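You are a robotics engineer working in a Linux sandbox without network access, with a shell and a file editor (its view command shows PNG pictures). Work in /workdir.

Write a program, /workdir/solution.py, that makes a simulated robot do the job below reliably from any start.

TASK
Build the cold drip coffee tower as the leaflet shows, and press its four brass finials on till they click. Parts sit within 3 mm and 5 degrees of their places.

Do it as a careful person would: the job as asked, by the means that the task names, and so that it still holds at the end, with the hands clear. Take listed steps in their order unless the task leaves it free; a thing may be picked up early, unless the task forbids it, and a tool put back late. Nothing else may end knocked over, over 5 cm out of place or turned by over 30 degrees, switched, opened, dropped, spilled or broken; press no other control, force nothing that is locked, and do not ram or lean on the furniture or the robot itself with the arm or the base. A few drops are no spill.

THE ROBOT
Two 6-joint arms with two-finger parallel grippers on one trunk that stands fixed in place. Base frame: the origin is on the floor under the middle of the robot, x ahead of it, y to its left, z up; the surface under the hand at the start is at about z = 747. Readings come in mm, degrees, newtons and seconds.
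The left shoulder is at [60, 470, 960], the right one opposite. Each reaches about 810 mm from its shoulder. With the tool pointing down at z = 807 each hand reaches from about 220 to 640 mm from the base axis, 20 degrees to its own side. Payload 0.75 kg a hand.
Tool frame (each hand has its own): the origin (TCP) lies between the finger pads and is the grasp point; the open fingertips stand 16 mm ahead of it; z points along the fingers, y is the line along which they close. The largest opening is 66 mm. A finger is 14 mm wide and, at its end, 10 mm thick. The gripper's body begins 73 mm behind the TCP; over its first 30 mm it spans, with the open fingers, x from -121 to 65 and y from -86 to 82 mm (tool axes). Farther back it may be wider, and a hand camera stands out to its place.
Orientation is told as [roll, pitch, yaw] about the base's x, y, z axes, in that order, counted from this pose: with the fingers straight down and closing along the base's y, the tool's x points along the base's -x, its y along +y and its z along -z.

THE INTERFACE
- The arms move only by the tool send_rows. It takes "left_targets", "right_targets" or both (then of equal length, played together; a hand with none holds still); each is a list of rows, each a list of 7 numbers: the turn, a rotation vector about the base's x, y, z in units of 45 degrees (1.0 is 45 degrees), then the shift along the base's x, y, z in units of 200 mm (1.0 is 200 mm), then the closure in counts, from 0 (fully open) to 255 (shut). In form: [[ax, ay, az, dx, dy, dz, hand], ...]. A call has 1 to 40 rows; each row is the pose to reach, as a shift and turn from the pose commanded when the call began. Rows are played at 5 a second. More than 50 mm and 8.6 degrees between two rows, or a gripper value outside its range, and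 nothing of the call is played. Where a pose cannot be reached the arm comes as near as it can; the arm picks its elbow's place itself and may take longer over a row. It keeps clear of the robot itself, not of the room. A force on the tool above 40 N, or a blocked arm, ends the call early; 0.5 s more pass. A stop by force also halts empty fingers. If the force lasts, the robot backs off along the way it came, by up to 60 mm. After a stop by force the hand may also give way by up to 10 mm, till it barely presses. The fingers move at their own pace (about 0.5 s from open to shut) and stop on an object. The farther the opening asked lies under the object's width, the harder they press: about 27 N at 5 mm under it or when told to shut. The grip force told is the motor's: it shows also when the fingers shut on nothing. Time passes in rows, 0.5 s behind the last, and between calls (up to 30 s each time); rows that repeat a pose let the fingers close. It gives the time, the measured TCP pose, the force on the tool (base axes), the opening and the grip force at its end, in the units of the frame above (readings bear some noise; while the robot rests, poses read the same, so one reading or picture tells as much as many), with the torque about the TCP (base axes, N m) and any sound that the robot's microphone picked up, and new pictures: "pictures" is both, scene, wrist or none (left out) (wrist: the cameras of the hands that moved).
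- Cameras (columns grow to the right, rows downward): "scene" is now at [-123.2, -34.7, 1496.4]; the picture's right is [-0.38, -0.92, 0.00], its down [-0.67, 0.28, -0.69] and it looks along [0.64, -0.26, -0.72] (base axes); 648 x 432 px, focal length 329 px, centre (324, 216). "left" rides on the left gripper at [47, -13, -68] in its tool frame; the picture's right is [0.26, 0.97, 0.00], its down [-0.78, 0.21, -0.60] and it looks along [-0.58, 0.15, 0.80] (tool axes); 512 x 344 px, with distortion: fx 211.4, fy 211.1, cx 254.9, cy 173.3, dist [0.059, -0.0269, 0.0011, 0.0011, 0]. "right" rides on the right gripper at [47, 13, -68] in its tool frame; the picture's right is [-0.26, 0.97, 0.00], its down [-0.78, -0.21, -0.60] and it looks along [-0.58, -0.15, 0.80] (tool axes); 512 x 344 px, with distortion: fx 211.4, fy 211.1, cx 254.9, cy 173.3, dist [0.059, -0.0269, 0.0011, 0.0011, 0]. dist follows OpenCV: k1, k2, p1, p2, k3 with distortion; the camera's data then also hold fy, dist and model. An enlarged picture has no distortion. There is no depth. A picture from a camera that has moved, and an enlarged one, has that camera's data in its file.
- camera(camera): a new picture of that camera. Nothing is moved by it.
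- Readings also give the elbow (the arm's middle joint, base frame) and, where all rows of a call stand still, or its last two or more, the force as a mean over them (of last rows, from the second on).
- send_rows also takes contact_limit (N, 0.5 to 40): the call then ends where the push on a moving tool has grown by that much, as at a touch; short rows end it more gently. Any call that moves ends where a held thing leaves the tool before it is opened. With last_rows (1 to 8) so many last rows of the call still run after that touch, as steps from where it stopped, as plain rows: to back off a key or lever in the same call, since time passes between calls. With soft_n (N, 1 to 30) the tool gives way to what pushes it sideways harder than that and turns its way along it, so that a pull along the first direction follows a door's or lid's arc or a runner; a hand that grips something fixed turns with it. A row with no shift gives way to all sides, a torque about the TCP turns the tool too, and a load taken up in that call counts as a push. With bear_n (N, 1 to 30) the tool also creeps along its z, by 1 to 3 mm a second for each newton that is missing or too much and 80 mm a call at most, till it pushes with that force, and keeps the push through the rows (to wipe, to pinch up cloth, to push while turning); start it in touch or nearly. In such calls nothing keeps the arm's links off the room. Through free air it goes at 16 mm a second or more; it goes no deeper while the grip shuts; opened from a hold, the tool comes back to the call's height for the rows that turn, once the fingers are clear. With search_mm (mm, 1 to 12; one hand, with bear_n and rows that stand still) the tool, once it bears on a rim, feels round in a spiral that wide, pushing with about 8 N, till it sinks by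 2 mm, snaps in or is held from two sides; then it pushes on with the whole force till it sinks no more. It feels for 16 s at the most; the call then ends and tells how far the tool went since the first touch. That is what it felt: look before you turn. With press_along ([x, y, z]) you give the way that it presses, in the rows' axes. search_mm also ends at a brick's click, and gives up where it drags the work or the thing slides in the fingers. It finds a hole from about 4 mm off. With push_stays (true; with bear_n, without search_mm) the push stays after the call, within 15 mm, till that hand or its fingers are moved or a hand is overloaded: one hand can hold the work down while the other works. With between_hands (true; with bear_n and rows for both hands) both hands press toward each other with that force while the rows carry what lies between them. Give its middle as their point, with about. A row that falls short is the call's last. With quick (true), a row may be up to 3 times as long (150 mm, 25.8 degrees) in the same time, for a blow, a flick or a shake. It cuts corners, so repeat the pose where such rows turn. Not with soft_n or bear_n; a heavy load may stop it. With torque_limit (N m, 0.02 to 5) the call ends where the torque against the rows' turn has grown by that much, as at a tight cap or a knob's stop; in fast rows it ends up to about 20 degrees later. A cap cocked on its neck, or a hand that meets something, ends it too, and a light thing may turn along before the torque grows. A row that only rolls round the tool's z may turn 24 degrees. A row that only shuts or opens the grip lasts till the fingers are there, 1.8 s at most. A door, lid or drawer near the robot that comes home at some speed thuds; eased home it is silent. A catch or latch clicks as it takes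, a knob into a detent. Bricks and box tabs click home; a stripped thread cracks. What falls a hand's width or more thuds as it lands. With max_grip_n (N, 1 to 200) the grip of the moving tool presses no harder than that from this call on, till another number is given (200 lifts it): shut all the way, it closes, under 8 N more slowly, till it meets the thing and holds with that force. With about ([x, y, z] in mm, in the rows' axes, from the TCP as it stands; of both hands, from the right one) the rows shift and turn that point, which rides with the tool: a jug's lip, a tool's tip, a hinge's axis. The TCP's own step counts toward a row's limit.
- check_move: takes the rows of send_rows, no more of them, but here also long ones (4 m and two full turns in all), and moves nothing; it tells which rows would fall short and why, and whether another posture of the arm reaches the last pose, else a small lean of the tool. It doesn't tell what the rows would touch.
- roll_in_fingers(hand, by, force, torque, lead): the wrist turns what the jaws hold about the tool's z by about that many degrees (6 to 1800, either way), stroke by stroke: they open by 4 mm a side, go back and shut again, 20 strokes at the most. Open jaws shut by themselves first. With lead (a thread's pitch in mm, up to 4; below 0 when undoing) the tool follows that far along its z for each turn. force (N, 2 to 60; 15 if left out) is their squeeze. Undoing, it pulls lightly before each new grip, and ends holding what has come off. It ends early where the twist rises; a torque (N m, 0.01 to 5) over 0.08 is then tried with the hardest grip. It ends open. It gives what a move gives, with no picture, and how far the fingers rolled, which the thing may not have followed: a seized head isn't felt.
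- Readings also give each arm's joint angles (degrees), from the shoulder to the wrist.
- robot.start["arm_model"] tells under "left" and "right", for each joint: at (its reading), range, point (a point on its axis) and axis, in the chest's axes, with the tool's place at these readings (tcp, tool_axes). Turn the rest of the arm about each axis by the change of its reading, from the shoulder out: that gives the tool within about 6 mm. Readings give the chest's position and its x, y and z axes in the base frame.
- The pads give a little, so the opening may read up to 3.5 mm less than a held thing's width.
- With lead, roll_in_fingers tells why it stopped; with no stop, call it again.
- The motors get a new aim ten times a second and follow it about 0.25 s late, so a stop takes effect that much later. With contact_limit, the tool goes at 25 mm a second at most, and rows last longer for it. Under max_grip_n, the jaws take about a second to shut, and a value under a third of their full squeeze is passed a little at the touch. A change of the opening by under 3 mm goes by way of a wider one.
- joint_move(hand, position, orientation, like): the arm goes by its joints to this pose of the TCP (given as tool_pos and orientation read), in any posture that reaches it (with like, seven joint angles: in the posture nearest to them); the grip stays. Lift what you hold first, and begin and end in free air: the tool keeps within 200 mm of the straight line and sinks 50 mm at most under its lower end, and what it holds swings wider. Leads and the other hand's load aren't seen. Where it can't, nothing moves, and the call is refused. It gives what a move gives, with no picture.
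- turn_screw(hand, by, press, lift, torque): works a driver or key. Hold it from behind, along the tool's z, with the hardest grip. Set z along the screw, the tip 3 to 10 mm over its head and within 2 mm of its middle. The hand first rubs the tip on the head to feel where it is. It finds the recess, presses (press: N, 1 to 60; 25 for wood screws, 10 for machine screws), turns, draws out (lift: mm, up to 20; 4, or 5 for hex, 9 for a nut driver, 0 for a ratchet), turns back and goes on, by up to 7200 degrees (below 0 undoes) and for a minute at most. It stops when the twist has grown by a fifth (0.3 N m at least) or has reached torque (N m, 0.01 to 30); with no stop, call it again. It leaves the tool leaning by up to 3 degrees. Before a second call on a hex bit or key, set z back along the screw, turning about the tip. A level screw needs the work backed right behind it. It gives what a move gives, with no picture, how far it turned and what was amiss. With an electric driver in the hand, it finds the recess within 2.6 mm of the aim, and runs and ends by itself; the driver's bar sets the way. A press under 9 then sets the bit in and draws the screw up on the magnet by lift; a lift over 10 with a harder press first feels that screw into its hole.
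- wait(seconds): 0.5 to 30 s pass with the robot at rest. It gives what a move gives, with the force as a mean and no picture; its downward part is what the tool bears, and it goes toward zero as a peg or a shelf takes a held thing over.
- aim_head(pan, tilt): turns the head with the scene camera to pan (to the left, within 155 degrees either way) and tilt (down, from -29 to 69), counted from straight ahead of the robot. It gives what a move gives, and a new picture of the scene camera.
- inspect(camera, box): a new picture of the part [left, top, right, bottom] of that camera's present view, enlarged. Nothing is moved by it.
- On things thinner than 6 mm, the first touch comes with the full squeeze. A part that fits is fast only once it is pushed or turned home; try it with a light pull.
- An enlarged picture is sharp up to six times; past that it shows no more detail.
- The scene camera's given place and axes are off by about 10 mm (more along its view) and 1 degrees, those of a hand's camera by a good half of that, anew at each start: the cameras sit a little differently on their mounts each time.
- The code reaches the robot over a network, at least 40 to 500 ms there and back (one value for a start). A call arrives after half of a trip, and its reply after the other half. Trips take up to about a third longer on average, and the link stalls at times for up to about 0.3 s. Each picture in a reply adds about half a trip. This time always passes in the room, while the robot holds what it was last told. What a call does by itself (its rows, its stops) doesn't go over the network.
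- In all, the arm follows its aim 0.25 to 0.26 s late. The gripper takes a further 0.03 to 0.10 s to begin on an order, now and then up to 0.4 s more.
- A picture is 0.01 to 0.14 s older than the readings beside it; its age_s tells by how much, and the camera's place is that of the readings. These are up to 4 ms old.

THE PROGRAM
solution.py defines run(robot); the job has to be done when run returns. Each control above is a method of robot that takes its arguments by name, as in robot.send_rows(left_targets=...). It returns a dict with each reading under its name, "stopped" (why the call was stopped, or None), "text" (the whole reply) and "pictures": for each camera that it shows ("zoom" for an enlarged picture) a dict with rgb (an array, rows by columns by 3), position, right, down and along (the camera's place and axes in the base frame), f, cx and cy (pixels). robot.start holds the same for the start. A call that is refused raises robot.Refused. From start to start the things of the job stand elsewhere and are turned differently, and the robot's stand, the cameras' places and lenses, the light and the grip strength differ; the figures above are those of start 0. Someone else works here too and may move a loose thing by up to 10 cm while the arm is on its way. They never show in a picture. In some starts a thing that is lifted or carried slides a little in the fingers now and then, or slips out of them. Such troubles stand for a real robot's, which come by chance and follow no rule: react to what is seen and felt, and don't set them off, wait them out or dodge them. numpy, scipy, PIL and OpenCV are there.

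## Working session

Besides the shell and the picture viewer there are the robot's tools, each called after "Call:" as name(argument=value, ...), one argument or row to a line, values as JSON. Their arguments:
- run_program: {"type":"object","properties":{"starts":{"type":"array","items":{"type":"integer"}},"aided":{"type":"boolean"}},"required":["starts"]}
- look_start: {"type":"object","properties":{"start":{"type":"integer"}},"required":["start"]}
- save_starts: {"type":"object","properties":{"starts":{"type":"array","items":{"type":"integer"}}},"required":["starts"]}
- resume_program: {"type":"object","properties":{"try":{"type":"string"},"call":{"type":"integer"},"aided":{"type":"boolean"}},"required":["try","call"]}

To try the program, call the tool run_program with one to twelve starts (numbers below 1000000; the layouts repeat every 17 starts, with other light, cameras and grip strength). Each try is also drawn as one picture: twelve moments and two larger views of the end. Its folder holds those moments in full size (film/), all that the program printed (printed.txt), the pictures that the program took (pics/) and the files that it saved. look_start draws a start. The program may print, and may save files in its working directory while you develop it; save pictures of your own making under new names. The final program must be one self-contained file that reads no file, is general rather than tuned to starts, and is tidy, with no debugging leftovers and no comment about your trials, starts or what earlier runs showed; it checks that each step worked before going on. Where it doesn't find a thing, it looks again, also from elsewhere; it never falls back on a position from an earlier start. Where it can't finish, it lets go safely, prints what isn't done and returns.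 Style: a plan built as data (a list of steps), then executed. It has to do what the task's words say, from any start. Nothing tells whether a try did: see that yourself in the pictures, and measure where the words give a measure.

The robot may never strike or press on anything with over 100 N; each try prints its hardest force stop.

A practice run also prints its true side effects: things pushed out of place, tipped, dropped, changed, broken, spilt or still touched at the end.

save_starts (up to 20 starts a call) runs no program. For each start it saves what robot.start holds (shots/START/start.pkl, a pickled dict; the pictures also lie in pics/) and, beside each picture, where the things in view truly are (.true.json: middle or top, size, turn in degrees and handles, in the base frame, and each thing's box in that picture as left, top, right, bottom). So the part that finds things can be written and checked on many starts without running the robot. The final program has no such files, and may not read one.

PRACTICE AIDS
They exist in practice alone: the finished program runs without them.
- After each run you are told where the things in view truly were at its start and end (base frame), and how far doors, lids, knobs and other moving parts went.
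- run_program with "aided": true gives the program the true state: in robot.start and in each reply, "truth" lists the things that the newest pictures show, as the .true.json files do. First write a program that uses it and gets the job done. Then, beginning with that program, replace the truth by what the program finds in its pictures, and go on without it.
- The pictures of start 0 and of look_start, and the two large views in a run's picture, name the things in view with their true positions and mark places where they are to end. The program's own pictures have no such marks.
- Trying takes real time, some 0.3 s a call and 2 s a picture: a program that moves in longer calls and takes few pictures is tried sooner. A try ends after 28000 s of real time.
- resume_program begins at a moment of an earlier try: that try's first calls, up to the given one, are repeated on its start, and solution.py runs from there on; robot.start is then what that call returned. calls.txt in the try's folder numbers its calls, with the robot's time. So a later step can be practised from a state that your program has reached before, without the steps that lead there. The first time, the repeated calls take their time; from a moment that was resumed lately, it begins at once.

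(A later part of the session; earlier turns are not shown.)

```bash
cd /workdir; cat src/40_belief.py src/45_find.py src/50_hand.py
```

```text
# ---------------------------------------------------------------- what is believed about the world

class Belief:
    """One joint Gaussian over the small corrections of all cameras, arms and things."""

    def __init__(self):
        self.mean, self.covariance = np.zeros(0), np.zeros((0, 0))

    def add(self, spread):
        own = len(self.mean) + np.arange(len(spread))
        self.mean, self.covariance = np.pad(self.mean, (0, len(own))), np.pad(self.covariance, (0, len(own)))
        self.loosen(own, spread)
        return own

    def loosen(self, own, spread):
        self.covariance[own, own] += np.square(spread)

    def fade(self, own, share, spread):
        """Keeps only a share of what is known about some corrections, whose natural spread is given."""
        self.mean[own] *= share
        self.covariance[own] *= share
        self.covariance[:, own] *= share
        self.loosen(own, np.sqrt(1 - share ** 2) * np.asarray(spread))

    def freeze(self, own):
        """Takes some corrections as exactly known."""
        self.covariance -= self.covariance[:, own] @ np.linalg.solve(self.covariance[np.ix_(own, own)], self.covariance[own])

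    def slopes(self, body, other):
        """How the pose of a body, as seen from another and in its own axes, changes with the corrections."""
        def relative(values):
            return inverse(other.pose(values)) @ body.pose(values)

        back, slopes = inverse(relative(self.mean)), np.zeros((6, len(self.mean)))
        for index in set(body.corrections) | set(other.corrections):
            values = self.mean.copy()
            values[index] += 1e-3
            change = back @ relative(values)
            slopes[:, index] = np.r_[change[:3, 3], np.degrees(change[[2, 0, 1], [1, 2, 0]])] / 1e-3
        return slopes

    def learn(self, slopes, spread, information, pull):
        gain = self.covariance @ slopes.T @ np.linalg.inv(np.eye(6) + information @ spread)
        self.mean = self.mean + gain @ pull
        self.covariance = self.covariance - gain @ information @ slopes @ self.covariance
        self.covariance = (self.covariance + self.covariance.T) / 2


class Body:
    """Something whose pose, counted from a parent (or the room), is known up to a small correction."""

    def __init__(self, belief, local, spread, parent=None):
        self.belief, self.local, self.parent = belief, local, parent
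        self.own = belief.add(spread)

    @property
    def corrections(self):
        return [*self.own, *(self.parent.corrections if self.parent else ())]

    def pose(self, values=None):
        values = self.belief.mean if values is None else values
        local = self.local @ pose(*values[self.own].reshape(2, 3))
        return self.parent.pose(values) @ local if self.parent else local

    def put(self, frame, spread, parent=None):
        """Forgets where it was; it is now at a pose, and rides with a parent."""
        self.belief.fade(self.own, 0, spread)
        self.local, self.parent = inverse(parent.pose()) @ frame if parent else frame, parent

    def loosen(self, frame, spread):
        """It may have shifted along and turned about the axes of a frame."""
        local = inverse(self.pose()) @ frame
        axes = local[:3, :3].T
        motions = np.block([[axes, 0 * axes], [np.radians(np.cross(local[:3, 3], axes)), axes]]).T * spread
        self.belief.covariance[np.ix_(self.own, self.own)] += motions @ motions.T

    def assume(self, frame, spread):
        """Takes it as known that it is at a pose, relative to its parent."""
        slopes, gap = np.eye(len(self.belief.mean))[self.own], inverse(self.pose()) @ frame
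        information = np.diag(np.square(spread) ** -1.0)
        self.belief.learn(slopes, slopes @ self.belief.covariance @ slopes.T, information,
                          information @ np.r_[gap[:3, 3], turn_of(gap)])


class Thing(Body):
    def __init__(self, belief, kind, local, spread, parent=None):
        super().__init__(belief, local, spread, parent)
        self.kind, self.solids = kind, SHAPES[kind]


def displaced(view, frame, place, points, offsets):
    """The pixels of a thing's points for each of some small shifts and turns in its own axes."""
    local = carry(inverse(place), points)
    local = local + offsets[:, None, :3] + np.cross(np.radians(offsets[:, None, 3:]), local)
    return view.project(inverse(place) @ frame, local)


def pixel_slopes(view, frame, place, outline):
    return np.moveaxis(displaced(view, frame, place, outline.points, np.eye(6) / 100) - outline.pixels, 0, -1) * 100


def rough_match(view, frame, place, outline, spread, random):
    """The most likely offset of a thing, by drawing offsets within their spread from coarse to fine."""
    outline = Outline(*(values[::1 + len(values) // 70] for values in outline))
    slopes, root = pixel_slopes(view, frame, place, outline), np.linalg.cholesky(spread)
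    _, gains, axes = np.linalg.svd(slopes.reshape(-1, 6) @ root / np.sqrt(len(slopes)), full_matrices=False)
    if gains[0] < 0.8:
        return np.zeros(6)
    best, width = np.zeros((1, 6)), np.full(6, 1.5)
    for blur in [blur for blur in (8, 4, 2, 1) if blur == 1 or blur < gains[0] / 2]:
        for _ in range(2):
            count = int(np.clip(60 * np.prod(np.maximum(gains * width / blur, 1)), 150, 3000))
            draws = np.vstack([best, best[random.integers(len(best), size=count)]
                               + random.normal(size=(count, 6)) * width * (gains > 0.3 * blur)])
            pixels = displaced(view, frame, place, outline.points, draws @ axes @ root.T)
            merit = view.agreement(outline, pixels, blur) - 0.006 * (draws ** 2).sum(1)
            best, width = draws[np.argsort(-merit)[:12]], np.minimum(width, 1.3 * blur / gains)
    return root @ axes.T @ best[0]


def match(view, frame, scene, number, spread, random):
    """Fits one thing of a scene to a picture. Gives the quality, information and pull, or None if it is hidden."""
    solids, start = scene[number]
    scene, offset = list(scene), np.zeros(6)
    for reach in (None, 3.5, 2.0):
        place = start @ pose(*offset.reshape(2, 3))
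        scene[number] = Placed(solids, place)
        outline = view.outlines(frame, scene, [number]).get(number)
        if outline is None or len(outline.points) < 8:
            return None
        if reach is None:
            offset = rough_match(view, frame, place, outline, spread, random)
            continue
        slopes = np.einsum("nk,nki->ni", outline.normals, pixel_slopes(view, frame, place, outline))
        gaps, sureness = view.edge_offsets(outline, reach)
        noise = np.hypot(0.35, 0.12 * view.focal[0] / length(outline.points - frame[:3, 3]))
        gaps, misfit = gaps + slopes @ offset, gaps
        for tolerance in (reach, 0.5 * reach, 0.3 * reach):
            weights = sureness / (1 + (misfit / np.maximum(tolerance, noise)) ** 2) ** 2
            weights = weights / noise ** 2 * min(1.0, 40 / len(weights))
            information, pull = slopes.T @ (slopes * weights[:, None]), slopes.T @ (weights * gaps)
            offset = spread @ np.linalg.solve(np.eye(6) + information @ spread, pull)
            misfit = gaps - slopes @ offset
    return (sureness * np.exp(-0.5 * (misfit / (0.4 + noise)) ** 2)).mean(), information, pull


# ---------------------------------------------------------------- finding things

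TABLE_HUE = np.array([-0.14, 0.10])
Find = namedtuple("Find", "merit pose")


def set_at(place, group):
    return [Placed(solids, place @ local) for solids, local in group]


def corners_of(group):
    return np.vstack([carry(frame, solid.corners) for solids, frame in group for solid in solids])


def scan(view, frame, scene, group, place, offsets, blur):
    """How well a picture shows a group of things at each offset from a place."""
    numbers = range(len(scene), len(scene) + len(group))
    outlines = view.outlines(frame, scene + set_at(place, group), numbers, 3 + 2 * blur)
    if not outlines:
        return np.zeros(len(offsets))
    outline = Outline(*(np.concatenate(values) for values in zip(*outlines.values())))
    outline = Outline(*(values[::1 + int(len(values) * blur / 250)] for values in outline))
    local = (offsets.reshape(-1, 3) @ place[:3, :3]).reshape(-1, 6)
    return view.agreement(outline, displaced(view, frame, place, outline.points, local), blur)


def hue_fit(view, frame, scene, group, place, random):
    """How well the colours inside a group's outline suit it, and the share of it that shows."""
    corners, group = corners_of(group), set_at(place, group)
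    points = carry(place, random.uniform(corners.min(0), corners.max(0), (300, 3)))
    rays, pixels = unit(points - frame[:3, 3]), view.project(frame, points)
    _, owner, colour = cast(scene + group, frame[:3, 3], rays)
    shown = (owner >= len(scene)) & view.shows(pixels)
    if not shown.any():
        return 0.0, 0.0
    misfit = length(sample(view.colours(1), pixels[shown])[:, 1:] - TABLE_HUE - colour[shown, 1:])
    allowed = 0.06 + 0.25 * length(colour[shown, 1:])
    return np.exp(-0.5 * (misfit / allowed) ** 2).mean(), shown.sum() / (cast(group, frame[:3, 3], rays)[1] >= 0).sum()


def search(view, frame, scene, group, area, yaws, random, count=8):
    """The best places on the table for a group, within an area (x from, x to, y from, y to) and among some yaws."""
    distance = length(frame[:3, 3] - (np.mean(area[:2]), np.mean(area[2:]), TABLE))
    size = length(corners_of(group[:1])[:, :2]).max()
    blur = int(np.clip(2 ** np.round(np.log2(size * view.focal[0] / distance / 15)), 2, 8))
    step, cell, gap = 1.5 * blur * distance / view.focal[0], distance / 7, min(size, 40)
    offsets = grid(*[np.arange(-cell / 2, cell / 2, step)] * 2, *[[0]] * 4)
    finds = []
    for x, y in grid(*(np.arange(low + cell / 2, high + cell / 2, cell) for low, high in (area[:2], area[2:]))):
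        for yaw in yaws:
            place = pose((x, y, TABLE), yaw * Z)
            merits = scan(view, frame, [], group, place, offsets, blur)
            for _ in range(5):
                best = merits.argmax()
                finds.append(Find(merits[best], shifted(place, offsets[best, :3])))
                merits[length(offsets - offsets[best]) < gap] = -1
    results = []
    for _, place in distinct(finds, gap)[:count]:
        for level in (blur, blur / 2, blur / 4, 1):
            span = np.linspace(-1, 1, 7) * step * level / blur
            near = grid(span, span, [0], [0], [0], 1.5 * np.degrees(span / size) if len(yaws) > 1 else [0])
            merits = scan(view, frame, scene, group, place, near, max(level, 1))
            place = moved(place, near[merits.argmax()])
        fit, shown = hue_fit(view, frame, scene, group, place, random)
        results.append(Find(merits.max() * np.sqrt(fit * min(1, 1.5 * shown)), place))
    return distinct(results, gap)


def distinct(finds, gap):
    kept = []
    for find in sorted(finds, key=lambda find: -find.merit)[:200]:
        if all(length(find.pose[:3, 3] - other.pose[:3, 3]) > gap or find.pose[0, :2] @ other.pose[0, :2] < 0
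               for other in kept):
            kept.append(find)
    return kept


def stitched(overview, tiles, boxes):
    """One picture from four enlarged quarters, each brought to the brightness of the overview."""
    parts = [tile["rgb"] * np.float32(overview["rgb"][top:bottom, left:right].mean() / tile["rgb"].mean())
             for tile, (left, top, right, bottom) in zip(tiles, boxes)]
    return {**tiles[0], "rgb": np.vstack([np.hstack(parts[:2]), np.hstack(parts[2:])])}


# ---------------------------------------------------------------- moving a hand

ARM_SPREAD = [1.0, 0.4, 0.4, 2.8, 2.0, 3.0, 5.0, 4.0, 2.0]
WOBBLE = [0.35, 0.35, 0.35, 0.08, 0.08, 0.08]
STIFFNESS = np.radians([55.0, 110, 210, 10, 37, 10])
SAG = np.array([0, -1.2, -0.55, 0, -0.1, 0])
FRICTION = np.array([0.11, 1.0, 0.36, 0.12, 0.17, 0.12])
FINE_STRIDE, FULL_OPENING, PAD_X = 8.0, 66.0, 3.5


class Setback(Exception):
    """A step did not go as planned."""


class Hand:
    """An arm as the belief sees it (joint offsets, a shifted shoulder, a local wobble), and how to steer it."""

    def __init__(self, name, world):
        self.name, self.world, self.belief = name, world, world.belief
        self.own = self.belief.add(ARM_SPREAD + WOBBLE)
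        self.corrections = list(self.own)
        self.joints = None
        self.read(world.robot.start)
        self.command = linkage(name, self.joints)[0]
        self.closure, self.held, self.grip, self.housing = 0, None, None, housing(name)
        self.sag, self.friction, self.ways = SAG, FRICTION, np.zeros(6)

    def read(self, reply):
        joints = np.array(reply[self.name + "_joint angles"])[[0, 1, 3, 4, 5, 6]]
        joints = joints * ((-1, 1, 1, -1, 1, -1) if self.name == "left" else 1)
        turn = Rotation.from_euler("xyz", reply[self.name + "_orientation"], degrees=True).as_matrix() @ TOOL_DOWN
        gap = difference(pose(reply[self.name + "_tool_pos"], turn), linkage(self.name, joints)[0])
        slopes = jacobian(self.name, joints)
        joints = joints + np.linalg.solve(slopes.T @ slopes + 0.3 * np.eye(6), slopes.T @ gap)
        if self.joints is not None:
            self.belief.fade(self.own[9:], np.exp(-length(joints - self.joints) / 25), WOBBLE)
        self.joints, self.opening = joints, reply[self.name + "_grip_width"]
        self.force = np.array(reply[self.name + "_contact_force"])

    @property
    def solids(self):
        return fingers(self.opening) + self.housing

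    def pose(self, values=None, joints=None):
        values = (self.belief.mean if values is None else values)[self.own]
        tool = linkage(self.name, (self.joints if joints is None else joints) + values[:6])[0]
        return shifted(tool, values[6:9]) @ pose(values[9:12], values[12:])

    def joints_at(self, tool):
        """What the joints read when the tool truly has a pose; None if it can't have it."""
        values = self.belief.mean[self.own]
        joints = joints_for(self.name, shifted(tool @ inverse(pose(values[9:12], values[12:])), -values[6:9]))
        return None if joints is None else joints - values[:6]

    def load(self, joints):
        """The share of their usual sag and friction that the joints have in a posture."""
        reach = length((linkage(self.name, joints)[1][4] - SHOULDERS[self.name])[:2])
        return np.array([1, 0.1 + reach / 470, 1, 1, 1, 1])

    def aim(self, joints, ways=0):
        """The joint command that ends at some joints, for joints going backward (-1), nowhere (0) or forward (1)."""
        return joints + (self.sag + self.friction * ways) * self.load(joints)

    def send(self, commands, stride=FINE_STRIDE, **options):
        """Plays joint commands in rows no longer than a stride; long rows scatter, so the last ones are held."""
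        poses = [self.command]
        for command in commands:
            last, step = poses[-1], difference(linkage(self.name, command)[0], poses[-1])
            count = int(max(length(step[:3]) / stride, length(step[3:]) / 8)) + 1
            poses += [moved(last, step * (row + 1) / count) for row in range(count)]
        poses += poses[-1:] * 3
        for first in range(1, len(poses), 40):
            steps = [difference(goal, self.command) for goal in poses[first:first + 40]]
            reply = self.play(steps, **options)
            self.command = moved(self.command, steps[-1])
            if reply["stopped"]:
                self.command = linkage(self.name, self.aim(self.joints))[0]
                raise Setback(f"the {self.name} arm was stopped: {reply['stopped']}")
        return reply

    def play(self, steps, **options):
        rows = [[*(step[3:] / 45).tolist(), *(step[:3] / 200).tolist(), self.closure] for step in steps]
        return self.world.call("send_rows", **{self.name + "_targets": rows}, **options)

    def follow(self, path, stride=FINE_STRIDE, free=True):
        """Goes through postures; in free air it learns the joints' sag and friction from where it ends."""
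        leverage, anchor, commands = length(jacobian(self.name, path[-1]).T), self.joints, []
        self.ways = 0.5 * np.sign(self.ways)
        for joints in path:
            moving = abs(joints - anchor) * leverage > 0.25
            self.ways, anchor = np.where(moving, np.sign(joints - anchor), self.ways), np.where(moving, joints, anchor)
            commands.append(self.aim(joints, self.ways))
        self.send(commands, stride)
        if free:
            if length((self.pose(joints=path[-1]) - self.pose())[:3, 3] * (1, 1, 0.6)) > 20 or self.flipped():
                self.relax()
                raise Setback(f"something is in the way of the {self.name} arm")
            miss = np.clip(path[-1] - self.joints, -0.6, 0.6) / self.load(path[-1]) * (abs(self.ways) == 1)
            self.sag = np.clip(self.sag + 0.25 * miss, SAG - 1.2, SAG + 1.2)
            self.friction = np.clip(self.friction + 0.07 * miss * self.ways, 0.6 * FRICTION, 1.6 * FRICTION)

    def flipped(self):
        """Whether the forearm has rolled over, as it may when the wrist passes through its straight position."""
        return abs(self.joints[3]) > 100

    def reach(self, tool):
        joints = self.joints_at(tool)
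        if joints is None:
            raise Setback(f"the {self.name} arm can't reach that far")
        return joints

    def glide(self, goal, speed=35, free=True):
        """Takes the tool straight to a pose, at a speed in mm a second."""
        start = self.pose()
        step = difference(goal, start)
        count = int(max(length(step[:3]), 4 * length(step[3:])) / speed * 5) + 1
        path = [self.reach(moved(start, step * (row + 1) / count)) for row in range(count)]
        self.follow(path, max(FINE_STRIDE, speed / 4), free)

    def slopes_at(self, point):
        """The shift of a point that rides with the tool, and the tool's turn, for each degree of each joint."""
        slopes = jacobian(self.name, self.joints)
        slopes[:3] += np.cross(np.radians(slopes[3:].T), point - self.pose()[:3, 3]).T
        return slopes

    def settle(self, goal, point=(0, 0, 0), across=0.5, upward=2.0, tries=5, free=True):
        """Nudges the tool till a point that rides with it is where it would be with the tool at a goal.

        The wrist makes up for small reversals of the shoulder and elbow, which their friction would spoil.
        """
        for _ in range(tries):
            miss = carry(goal, point) - carry(self.pose(), point)
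            if length(miss[:2]) < across and abs(miss[2]) < upward and length(difference(goal, self.pose())[3:]) < 1.2:
                return
            step, still = self.reach(goal) - self.joints, np.zeros(6, bool)
            slopes = self.slopes_at(carry(self.pose(), point)) / np.array([0.2, 0.2, upward, 0.8, 0.8, 0.8])[:, None]
            wanted = slopes @ step
            for _ in range(2):
                still |= (step * self.ways < 0) & (abs(step) < (0, 0.5, 0.6, 0, 0, 0))
                trial = np.linalg.lstsq(slopes * ~still, wanted, rcond=None)[0]
                step = trial if length(slopes @ trial - wanted) < 1 else step
            count = int(length(miss) / 5) + 1
            self.follow(list(self.joints + np.linspace(0, step, count + 1)[1:]), free=free)

    def press(self, force, point):
        """Bears straight down at a point that is in touch with something firm, by bending each joint as that needs."""
        drops = -self.slopes_at(point)[2]
        command = self.aim(self.joints, np.sign(drops) * (abs(drops) > 0.5)) + np.degrees(drops) * force / 1000 / STIFFNESS
        self.send([command])

    def relax(self):
        """Lets the arm stay where it is, pushing on nothing."""
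        self.ways = 0.4 * np.sign(self.ways)
        self.send([self.aim(self.joints, self.ways)])

    def open_to(self, opening):
        self.closure = int(np.clip(round(255 * (1 - opening / FULL_OPENING)), 0, 255))
        return self.play([np.zeros(6)] * 3)

    def close_on(self, width):
        """Closes slowly till the fingers meet a part of about that width, then squeezes."""
        openings = [*np.arange(self.opening - 4, width - 6, -4), 0, 0, 0]
        rows = [[0] * 6 + [int(255 * (1 - opening / FULL_OPENING))] for opening in openings]
        self.closure = 255
        self.world.call("send_rows", **{self.name + "_targets": rows})

    def take(self, part, grip):
        """From now on a part rides with the tool."""
        self.held, self.grip = part, grip
        part.put(part.pose(), [1.0, 1.0, 0.7, 1.0, 1.0, 1.0], self)

    def doubt_hold(self, share=1.0):
        """What is held may have slid and swung between the pads."""
        self.held.loosen(self.pose() @ pose((PAD_X, 0, 9)), share * np.array([2.0, 0.4, 2.0, 0.8, 2.5, 0.8]))

    def jump(self, joints):
        """Goes by the joints through free air, which also makes the commanded pose known exactly."""
        command = linkage(self.name, self.aim(joints))[0]
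        like = np.insert(joints * ((-1, 1, 1, -1, 1, -1) if self.name == "left" else 1), 2, 0)
        self.world.call("joint_move", hand=self.name, position=command[:3, 3].tolist(), like=like.tolist(),
                        orientation=Rotation.from_matrix(command[:3, :3] @ TOOL_DOWN).as_euler("xyz", True).tolist())
        self.command = command
```

```bash
cd /workdir; cat src/60_world.py src/65_survey.py src/70_planner.py
```

```text
# ---------------------------------------------------------------- the robot in its room

HEAD_SPREAD = [10, 10, 15, 1.2, 1.2, 1.2]
MOUNT_SPREAD = [3.5, 3.5, 8, 0.5, 0.5, 0.5]
ON_TABLE = [25, 25, 0.3, 0.1, 0.1, 5]
IN_GROUP = [1.0, 1.0, 0.2, 0.4, 0.4, 1.5]
SEEN = 0.3
FOREARM_SHAPE = [Turned("black", (0, -15), (30, -15), (30, FOREARM + 30), (0, FOREARM + 30))]
DECK = [block("black", (-200, 196), (-630, 630), (700, 840), plain=True),
        *[Turned("black", (0, 840), (120, 840), (120, 925), (0, 925), at=at[:2]) for at in SHOULDERS.values()]]


def middle(thing):
    corners = np.vstack([solid.corners for solid in thing.solids])
    return carry(thing.pose(), (corners.min(0) + corners.max(0)) / 2)


def top_of(thing):
    return corners_of([Placed(thing.solids, thing.pose())])[:, 2].max()


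class World:
    """The hands, the cameras and the things on the table, as far as they are known."""

    def __init__(self, robot):
        self.robot, self.belief, self.random = robot, Belief(), np.random.default_rng(0)
        self.hands = {name: Hand(name, self) for name in HANDS}
        self.lenses = {name: View(name, picture) for name, picture in robot.start["pictures"].items()}
        self.cameras = {name: Body(self.belief, inverse(hand.pose()) @ self.lenses[name].given, MOUNT_SPREAD, hand)
                        for name, hand in self.hands.items()}
        self.cameras["scene"] = Body(self.belief, self.lenses["scene"].given, HEAD_SPREAD)
        self.things, self.missing, self.failures, self.built, self.clicks = [], [], [], {}, 0

    def call(self, control, **arguments):
        try:
            reply = getattr(self.robot, control)(**arguments)
        except self.robot.Refused as refusal:
            raise Setback(f"{control} was refused: {refusal}") from None
        if "left_tool_pos" in reply:
            for hand in self.hands.values():
                hand.read(reply)
        self.clicks += "click" in reply["text"] or "snap" in reply["text"]
        return reply

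    def all_of(self, kind):
        return [thing for thing in self.things if thing.kind == kind]

    def other(self, hand):
        return self.hands["left" if hand.name == "right" else "right"]

    def bodies(self):
        return [*self.things, *self.hands.values()]

    def scene(self, without=()):
        """All bodies but some, followed by the forearms and the deck that the arms stand on."""
        placed = [Placed(body.solids, body.pose()) for body in self.bodies() if body not in without]
        for hand in self.hands.values():
            if hand not in without:
                elbow, _, wrist = linkage(hand.name, hand.joints)[1][2:5]
                along = unit(elbow - wrist)
                across = unit(np.cross(Z, along))
                placed.append(Placed(FOREARM_SHAPE, pose(wrist, np.transpose([across, np.cross(along, across), along]))))
        return placed + [Placed(DECK, pose())]

    def aim_head(self, pan, tilt):
        picture = self.call("aim_head", pan=pan, tilt=tilt)["pictures"]["scene"]
        self.lenses["scene"] = View("scene", picture)
        self.cameras["scene"].local = self.lenses["scene"].given
        return picture

    def picture(self, camera, point=None, radius=0):
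        """A new view; enlarged round a point, if one is given. None if that point is out of sight."""
        if point is None:
            return View(camera, self.call("camera", camera=camera)["pictures"][camera])
        lens, frame = self.lenses[camera], self.cameras[camera].pose()
        centre, depth = lens.project(frame, point), carry(inverse(frame), point)[2]
        if depth < 20 or not lens.shows(centre):
            return None
        half = np.clip(radius * lens.focal[1] / depth / lens.size[1], 1 / 12, 0.49) * lens.size
        centre = np.clip(centre, half, lens.size - half)
        box = np.round(np.r_[centre - half, centre + half]).astype(int).tolist()
        return View(camera, self.call("inspect", camera=camera, box=box)["pictures"]["zoom"])

    def fit(self, view, body, needed=SEEN):
        """Gives the quality with which a view shows a body, or None if it is hidden; learns from a good match."""
        camera = self.cameras[view.camera]
        frame = camera.pose()
        if not view.shows(view.project(frame, middle(body)), -0.4 * view.size[0]):
            return None
        slopes = self.belief.slopes(body, camera)
        blur = np.hypot(0.1, 0.15 * length(body.pose()[:3, 3] - frame[:3, 3]) / view.focal[0])
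        spread = slopes @ self.belief.covariance @ slopes.T + np.diag(np.square([blur] * 3 + [0.1] * 3))
        result = match(view, frame, self.scene(), self.bodies().index(body), spread, self.random)
        if result is None:
            return None
        if result[0] > needed:
            self.belief.learn(slopes, spread, *result[1:])
        return result[0]

    def look(self, camera, bodies, point=None, radius=0):
        """Takes a picture and fits some bodies to it, in their order. Gives the quality of each that is in sight."""
        view = self.picture(camera, point, radius)
        qualities = {body: self.fit(view, body) for body in bodies} if view else {}
        return {body: quality for body, quality in qualities.items() if quality is not None}

    def near(self, point, radius):
        """The things round a point, the most telling ones first."""
        things = [thing for thing in self.things if thing.kind not in ("leaflet", "rails")
                  and length(middle(thing)[:2] - point[:2]) < radius]
        return sorted(things, key=lambda thing: -length(thing.solids[0].corners[:, :2]).max())

    def calibrate(self, hand):
        """Finds where a hand's camera sits, from its view of the fingers at several openings."""
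        camera, shots = self.cameras[hand.name], []
        for opening in (8, 34, FULL_OPENING):
            hand.open_to(opening)
            shots.append((self.picture(hand.name), hand.opening))
        for blur, reach in ((3, 13), (1, 2.5)):
            span = np.linspace(-reach, reach, 15)
            offsets, frame = grid(span, span, 2 * span, [0], [0], [0]), camera.pose()
            merits = np.zeros(len(offsets))
            for view, opening in shots:
                outline = view.outlines(frame, [Placed(fingers(opening), hand.pose())], [0], 10)[0]
                merits += view.agreement(outline, displaced(view, frame, frame, outline.points, -offsets), blur)
            self.belief.mean[camera.own[:3]] += offsets[merits.argmax(), :3]
        camera.put(camera.pose(), [1, 1, 2.5] + MOUNT_SPREAD[3:], hand)
        for view, hand.opening in shots:
            self.fit(view, hand)
# ---------------------------------------------------------------- the survey of the table

WORKPLACE = (230, 800, -660, 600)
HEAD_AIM = (-6, 49)
SQUARE, CROSSWISE, ROUND = range(0, 90, 10), range(-125, -54, 7), [0]

# What to look for: kind, number, the yaws that it may have, and where it may be.
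KIT = [
    ("base", 1, SQUARE, WORKPLACE),
    ("stand", 1, CROSSWISE, WORKPLACE),
    ("rails", 1, CROSSWISE, WORKPLACE),
    ("rack", 1, CROSSWISE, WORKPLACE),
    ("carafe", 1, ROUND, WORKPLACE),
    ("chamber", 1, ROUND, WORKPLACE),
    ("lid", 1, ROUND, WORKPLACE),
    ("filter", 1, ROUND, WORKPLACE),
    ("finial", 4, ROUND, WORKPLACE),
    ("leaflet", 1, range(-120, -59, 5), (580, 820, -150, 450)),
]


def merit_needed(kind):
    """Finials have look-alikes among other brass ware, and the leaflet only matters as an obstacle."""
    return {"finial": 0.62, "leaflet": 0}.get(kind, 0.42)


def panorama(world, pan, tilt):
    """A sharp view of the table from the head, put together from four enlargements."""
    overview = world.aim_head(pan, tilt)
    step, (x, y) = round(overview["f"] * 0.24), world.lenses["scene"].size // 2
    boxes = [[int(x + 3 * step * (i - 1)), int(y + 2 * step * (j - 1)), int(x + 3 * step * i), int(y + 2 * step * j)]
             for j in (0, 1) for i in (0, 1)]
    tiles = [world.call("inspect", camera="scene", box=box)["pictures"]["zoom"] for box in boxes]
    return View("scene", stitched(overview, tiles, boxes))


def enter(world, view, kind, place):
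    """Adds a thing that was found, with those laid out on it, and fits them to the view."""
    things = [Thing(world.belief, kind, place, ON_TABLE)]
    things += [Thing(world.belief, name, pose(at), IN_GROUP, things[0]) for name, at in LAID_OUT.get(kind, [])]
    world.things += things
    for thing in things[1:] + things[:1]:
        if thing.kind not in ("leaflet", "rails"):
            world.fit(view, thing)


def survey(world):
    """Finds the whole kit, turning the head further for what does not show at first."""
    for pan, tilt in (HEAD_AIM, (15, 50), (-25, 50), (-6, 42)):
        view = panorama(world, pan, tilt)
        for kind, count, yaws, area in KIT:
            missing = count - len(world.all_of(kind))
            if missing:
                group = [Placed(SHAPES[name], pose(at)) for name, at in [(kind, (0, 0, 0))] + LAID_OUT.get(kind, [])]
                finds = search(view, world.cameras["scene"].pose(), world.scene(), group, area, yaws, world.random,
                               8 + 3 * missing)
                for merit, place in finds[:missing]:
                    if merit > merit_needed(kind):
                        enter(world, view, kind, place)
        if all(len(world.all_of(kind)) == count for kind, count, _, _ in KIT):
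            break
    if (pan, tilt) != HEAD_AIM:
        world.aim_head(*HEAD_AIM)


# ---------------------------------------------------------------- choosing grasps and paths

# A way to hold a part: its width there, the height on it that the fingertips reach down to, how far aside from
# its axis, how far ahead of the tool's point the fingers take it, and how little it is liked.
Grip = namedtuple("Grip", "width floor aside ahead cost")
GRIPS = {
    "carafe": [Grip(58, 20, 0, 6, 0), Grip(58, 30, 0, 8, 1), Grip(44, 56, 0, 12, 3)],
    "long pillar": [Grip(17, 68, 0, 6, 0), Grip(17, 81, 0, 8, 0.5), Grip(19, 97, 0, 11, 1.5), Grip(17, 60, 0, 12, 3)],
    "short pillar": [Grip(17, 36, 0, 6, 0), Grip(17, 44, 0, 9, 0.5), Grip(19, 57, 0, 11, 1.5), Grip(17, 36, 0, 12, 3)],
    "plate": [Grip(42, floor, side, 7, cost) for side in (-42, 42) for floor, cost in ((-3, 0), (2, 2))],
    "chamber": [Grip(44, 60, 0, 9, 0), Grip(56, 46, 0, 11, 1.5)],
    "filter": [Grip(12.6, 39.5, 0, 12, 0)],
    "finial": [Grip(17.4, 3, 0, 11, 0), Grip(17.4, 5, 0, 13, 3)],
    "jar": [Grip(58, 68, 0, 6, 0), Grip(58, 77, 0, 8, 0.5)],
    "lid": [Grip(22, 15.5, 0, 11, 0)],
    "needle": [Grip(17, 93, 0, 9, 0), Grip(17, 95, 0, 12, 3)],
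}
TILTS = [0, 10, 20, 28, 35, 41, 46, 50, 54, 58, 62, 67, 73, 79]
SPINS = [pose(turn=spin * Z) for spin in range(0, 360, 10)]
Stance = namedtuple("Stance", "cost frame joints jaw", defaults=[None] * 3)
Move = namedtuple("Move", "cost hand part grip tilt grasp jaw seat", defaults=[None] * 7)


def skin(solids, step):
    """Points spread over some solids."""
    points = []
    for solid in solids:
        if isinstance(solid, Turned):
            points += [edge for edge, _ in solid.edges(1e3 * X, step)]
        else:
            points += [np.linspace(a, b, int(length(a - b) / step) + 2) for a, b in itertools.combinations(solid.corners, 2)]
    points = np.vstack(points)
    return points[np.unique(np.round(points / step * 1.5), axis=0, return_index=True)[1]]


@functools.lru_cache(maxsize=None)
def gripper_skin(hand, opening):
    """Points on a gripper, and the room that each of them needs."""
    pads = grid((-7, 2, 10), (0, 10), (0, 8, 16)) + Y * opening / 2
    points = np.vstack([pads, pads * (1, -1, 1), skin(fingers(opening), 8), skin(housing(hand), 18)])
    return points, np.interp(points[:, 2], (-200, -66, -45, 0), (15, 4, 3, 0.7))


def room(points, scene, floor=TABLE):
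    """How far each point is from the table and from all that stands in a scene, up to 60 mm."""
    gaps = np.minimum(points[:, 2] - floor, 60)
    for solids, frame in scene:
        local = carry(inverse(frame), points)
        low, high = local.min(0) - 60, local.max(0) + 60
        for solid in solids:
            least, most = solid.corners.min(0), solid.corners.max(0)
            if (least < high).all() and (most > low).all():
                near = ((local > least - 60) & (local < most + 60)).all(1)
                gaps[near] = np.minimum(gaps[near], solid.distance(local[near]))
    return gaps


def arm_points(hand, joints, points, needs):
    """Where some points of the tool and the forearm are in a posture, with the room that they need."""
    elbow, _, wrist = linkage(hand.name, joints)[1][2:5]
    return np.vstack([carry(hand.pose(joints=joints), points), np.linspace(elbow, wrist, 8)]), np.r_[needs, [34] * 8]


def grasp_of(grip, tilt):
    """The tool's pose in the frame of a part that it holds."""
    grasp = pose((0, grip.aside, 0), attitude(0, tilt)) @ pose((-PAD_X, 0, -grip.ahead))
    return shifted(grasp, Z * (grip.floor - carry(grasp, fingers(0)[0].corners[:4])[:, 2].min()))


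def strain(hand, joints):
    """How awkward a posture is: stretched out, twisted, or with a straight wrist."""
    if joints is None or (joints < JOINT_RANGE[:, 0]).any() or (joints > JOINT_RANGE[:, 1]).any():
        return np.inf
    bend, twist, pitch, roll = joints[2] - ELBOW_OFFSET, *np.abs(joints[3:])
    if pitch < 7:
        return np.inf
    return (24 / bend) ** 3 + (twist / 55) ** 4 + (16 / pitch) ** 3 + (roll / 120) ** 2 + np.exp((joints[1] - 67) / 2)


def within_reach(hand, tool, upright):
    """A quick test that the wrist is near enough to the shoulder; at upright parts the tool never faces backward."""
    wrist = tool[:3, 3] - WRIST_TO_TOOL * tool[:3, 2] - SHOULDERS[hand.name]
    facing = wrist[:2] @ (tool[:2, 2] - tool[:2, 0]) if upright else -tool[2, 2] - 0.5
    return wrist @ wrist < 612 ** 2 and facing > 0


def stances(hand, kind, frame, grasp, rise):
    """The ways to have the tool at a part and to rise from there, over the part's like-looking turns."""
    found = []
    for spin in SPINS[::9 if kind == "plate" else 1]:
        spun = frame @ spin
        if not within_reach(hand, spun @ grasp, frame[2, 2] > 0.9):
            continue
        joints = hand.joints_at(spun @ grasp)
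        if strain(hand, joints) < np.inf:
            raised = hand.joints_at(shifted(spun @ grasp, rise * Z))
            if strain(hand, raised) < np.inf and raised[4] * joints[4] > 0:
                found.append(Stance(0.7 * strain(hand, joints) + 0.3 * strain(hand, raised), spun, joints))
    return sorted(found, key=lambda stance: stance.cost)


def roomiest(hand, options, grip, scene, bound=np.inf):
    """The best of some stances, with the opening for it, counting how near the gripper comes to anything."""
    best = Stance(bound)
    for gap, dislike in ((16, 0), (7, 1.5), (4, 3)):
        jaw = min(grip.width + gap, FULL_OPENING)
        points, needs = gripper_skin(hand.name, jaw)
        tips = np.r_[points[:, 2] > -20, [False] * 8]
        for stance in options:
            if stance.cost + dislike < best.cost:
                places, needed = arm_points(hand, stance.joints, points, needs)
                spare = room(places, scene) - needed
                cost = stance.cost + dislike + 2 * np.exp(-spare[tips].min() / 2) + 6 * np.exp(-spare[~tips].min() / 6)
                if spare.min() > 0 and cost < best.cost:
                    best = stance._replace(cost=cost, jaw=jaw)
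    return best


def plan_move(world, parts, seats):
    """The best hand, part and grasp for taking one of some parts to the seat that is farthest for that hand."""
    options, scene = [], world.scene(world.hands.values())
    kind = parts[0].kind
    for hand in world.hands.values():
        seat = max(seats, key=lambda seat: length(seat.pose()[:3, 3] - SHOULDERS[hand.name]))
        release = shifted(seat.pose(), seat.fall * Z)
        for grip, tilt in itertools.product(GRIPS[kind], TILTS):
            grasp = grasp_of(grip, tilt)
            puts = stances(hand, kind, release, grasp, seat.entry - seat.fall + 20)
            for part in parts if puts else ():
                picks = stances(hand, kind, part.pose(), grasp, 60)
                if picks:
                    liking = grip.cost + ((tilt - 20) / 35) ** 2 + sum(
                        2 * np.exp(-abs(tilt - failure.tilt) / 25) for failure in world.failures
                        if failure.hand is hand and failure.part is part)
                    options.append((liking, picks, puts, Move(np.inf, hand, part, grip, tilt, grasp, None, seat)))
    best = Move(np.inf)
    for liking, picks, puts, move in sorted(options, key=lambda option: option[0] + option[1][0].cost + option[2][0].cost):
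        pick = roomiest(move.hand, picks, move.grip, scene, best.cost - liking - puts[0].cost)
        if pick.frame is not None:
            after = world.scene([*world.hands.values(), move.part]) + [Placed(move.part.solids, move.seat.pose())]
            put = roomiest(move.hand, puts, move.grip, after, best.cost - liking - pick.cost)
            if put.frame is not None:
                grasp = inverse(move.part.pose()) @ pick.frame @ move.grasp
                best = move._replace(cost=liking + pick.cost + put.cost, grasp=grasp, jaw=pick.jaw)
    return best if best.hand else None


def raised_to(hand, joints, level):
    """A posture with the tool lifted to a level, drawn toward the shoulder as far as that needs."""
    tool = hand.pose(joints=joints)
    inward = unit((SHOULDERS[hand.name] - tool[:3, 3]) * (1, 1, 0))
    for back in range(0, 200, 10):
        raised = hand.joints_at(shifted(tool, Z * max(level - tool[2, 3], 0) + inward * back))
        if raised is not None and raised[2] > JOINT_RANGE[2, 0] + 2 and raised[4] < JOINT_RANGE[4, 1]:
            return raised
    return joints


def route(world, hand, goal):
    """Postures that lead to a goal, only as high as is needed to pass everything with room to spare."""
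    points, needs = gripper_skin(hand.name, round(hand.opening))
    if hand.held:
        load = carry(inverse(hand.pose()) @ hand.held.pose(), skin(hand.held.solids, 12))
        points, needs = np.vstack([points, load]), np.r_[needs, np.zeros(len(load))]
    scene, best = world.scene([hand, hand.held]), (-np.inf, None)
    for level in (0, 880, 930, 980, 1030, 1080, 1140, 1200):
        corners = [hand.joints, raised_to(hand, hand.joints, level), raised_to(hand, goal, level), goal]
        path = [hand.joints]
        for start, end in zip(corners, corners[1:]):
            step = difference(linkage(hand.name, end)[0], linkage(hand.name, start)[0])
            count = max(length(step[:3]) / 30, length(step[3:]) / 7, np.abs(end - start).max() / 8)
            path += list(np.linspace(start, end, int(count + 0.95) + 1)[1:])
        places, needed = zip(*(arm_points(hand, joints, points, needs) for joints in path))
        spare = (room(np.vstack(places), scene).reshape(len(path), -1) - needed)[:, :-8].min(1)
        spare = np.minimum(spare, (np.array(places)[..., 2].min(1) - TABLE - 50) / 2)
        tools = np.array(places)[:, 0]
        wanted = np.minimum(spare[0] + 0.4 * length((tools - tools[0])[:, :2]), spare[-1] + 0.4 * length((tools - tools[-1])[:, :2]))
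        best = max(best, ((spare - np.minimum(wanted, 22)).min(), path[1:] or [goal]), key=lambda option: option[0])
        if best[0] > -1.5:
            break
    before = best[1][-2] if len(best[1]) > 1 else hand.joints
    return best[1][:-1] + [before + share * (goal - before) for share in (0.55, 0.85, 1)]


def rise(hand, by, free=True):
    """Takes the tool up, straight if it can."""
    hand.glide(hand.pose(joints=raised_to(hand, hand.joints, hand.pose()[2, 3] + by)), 40, free)


def travel(world, hand, tool):
    """Takes the tool through free air to a pose, gently if it holds something."""
    hand.follow(route(world, hand, hand.reach(tool)), 18 if hand.held else 45)
```

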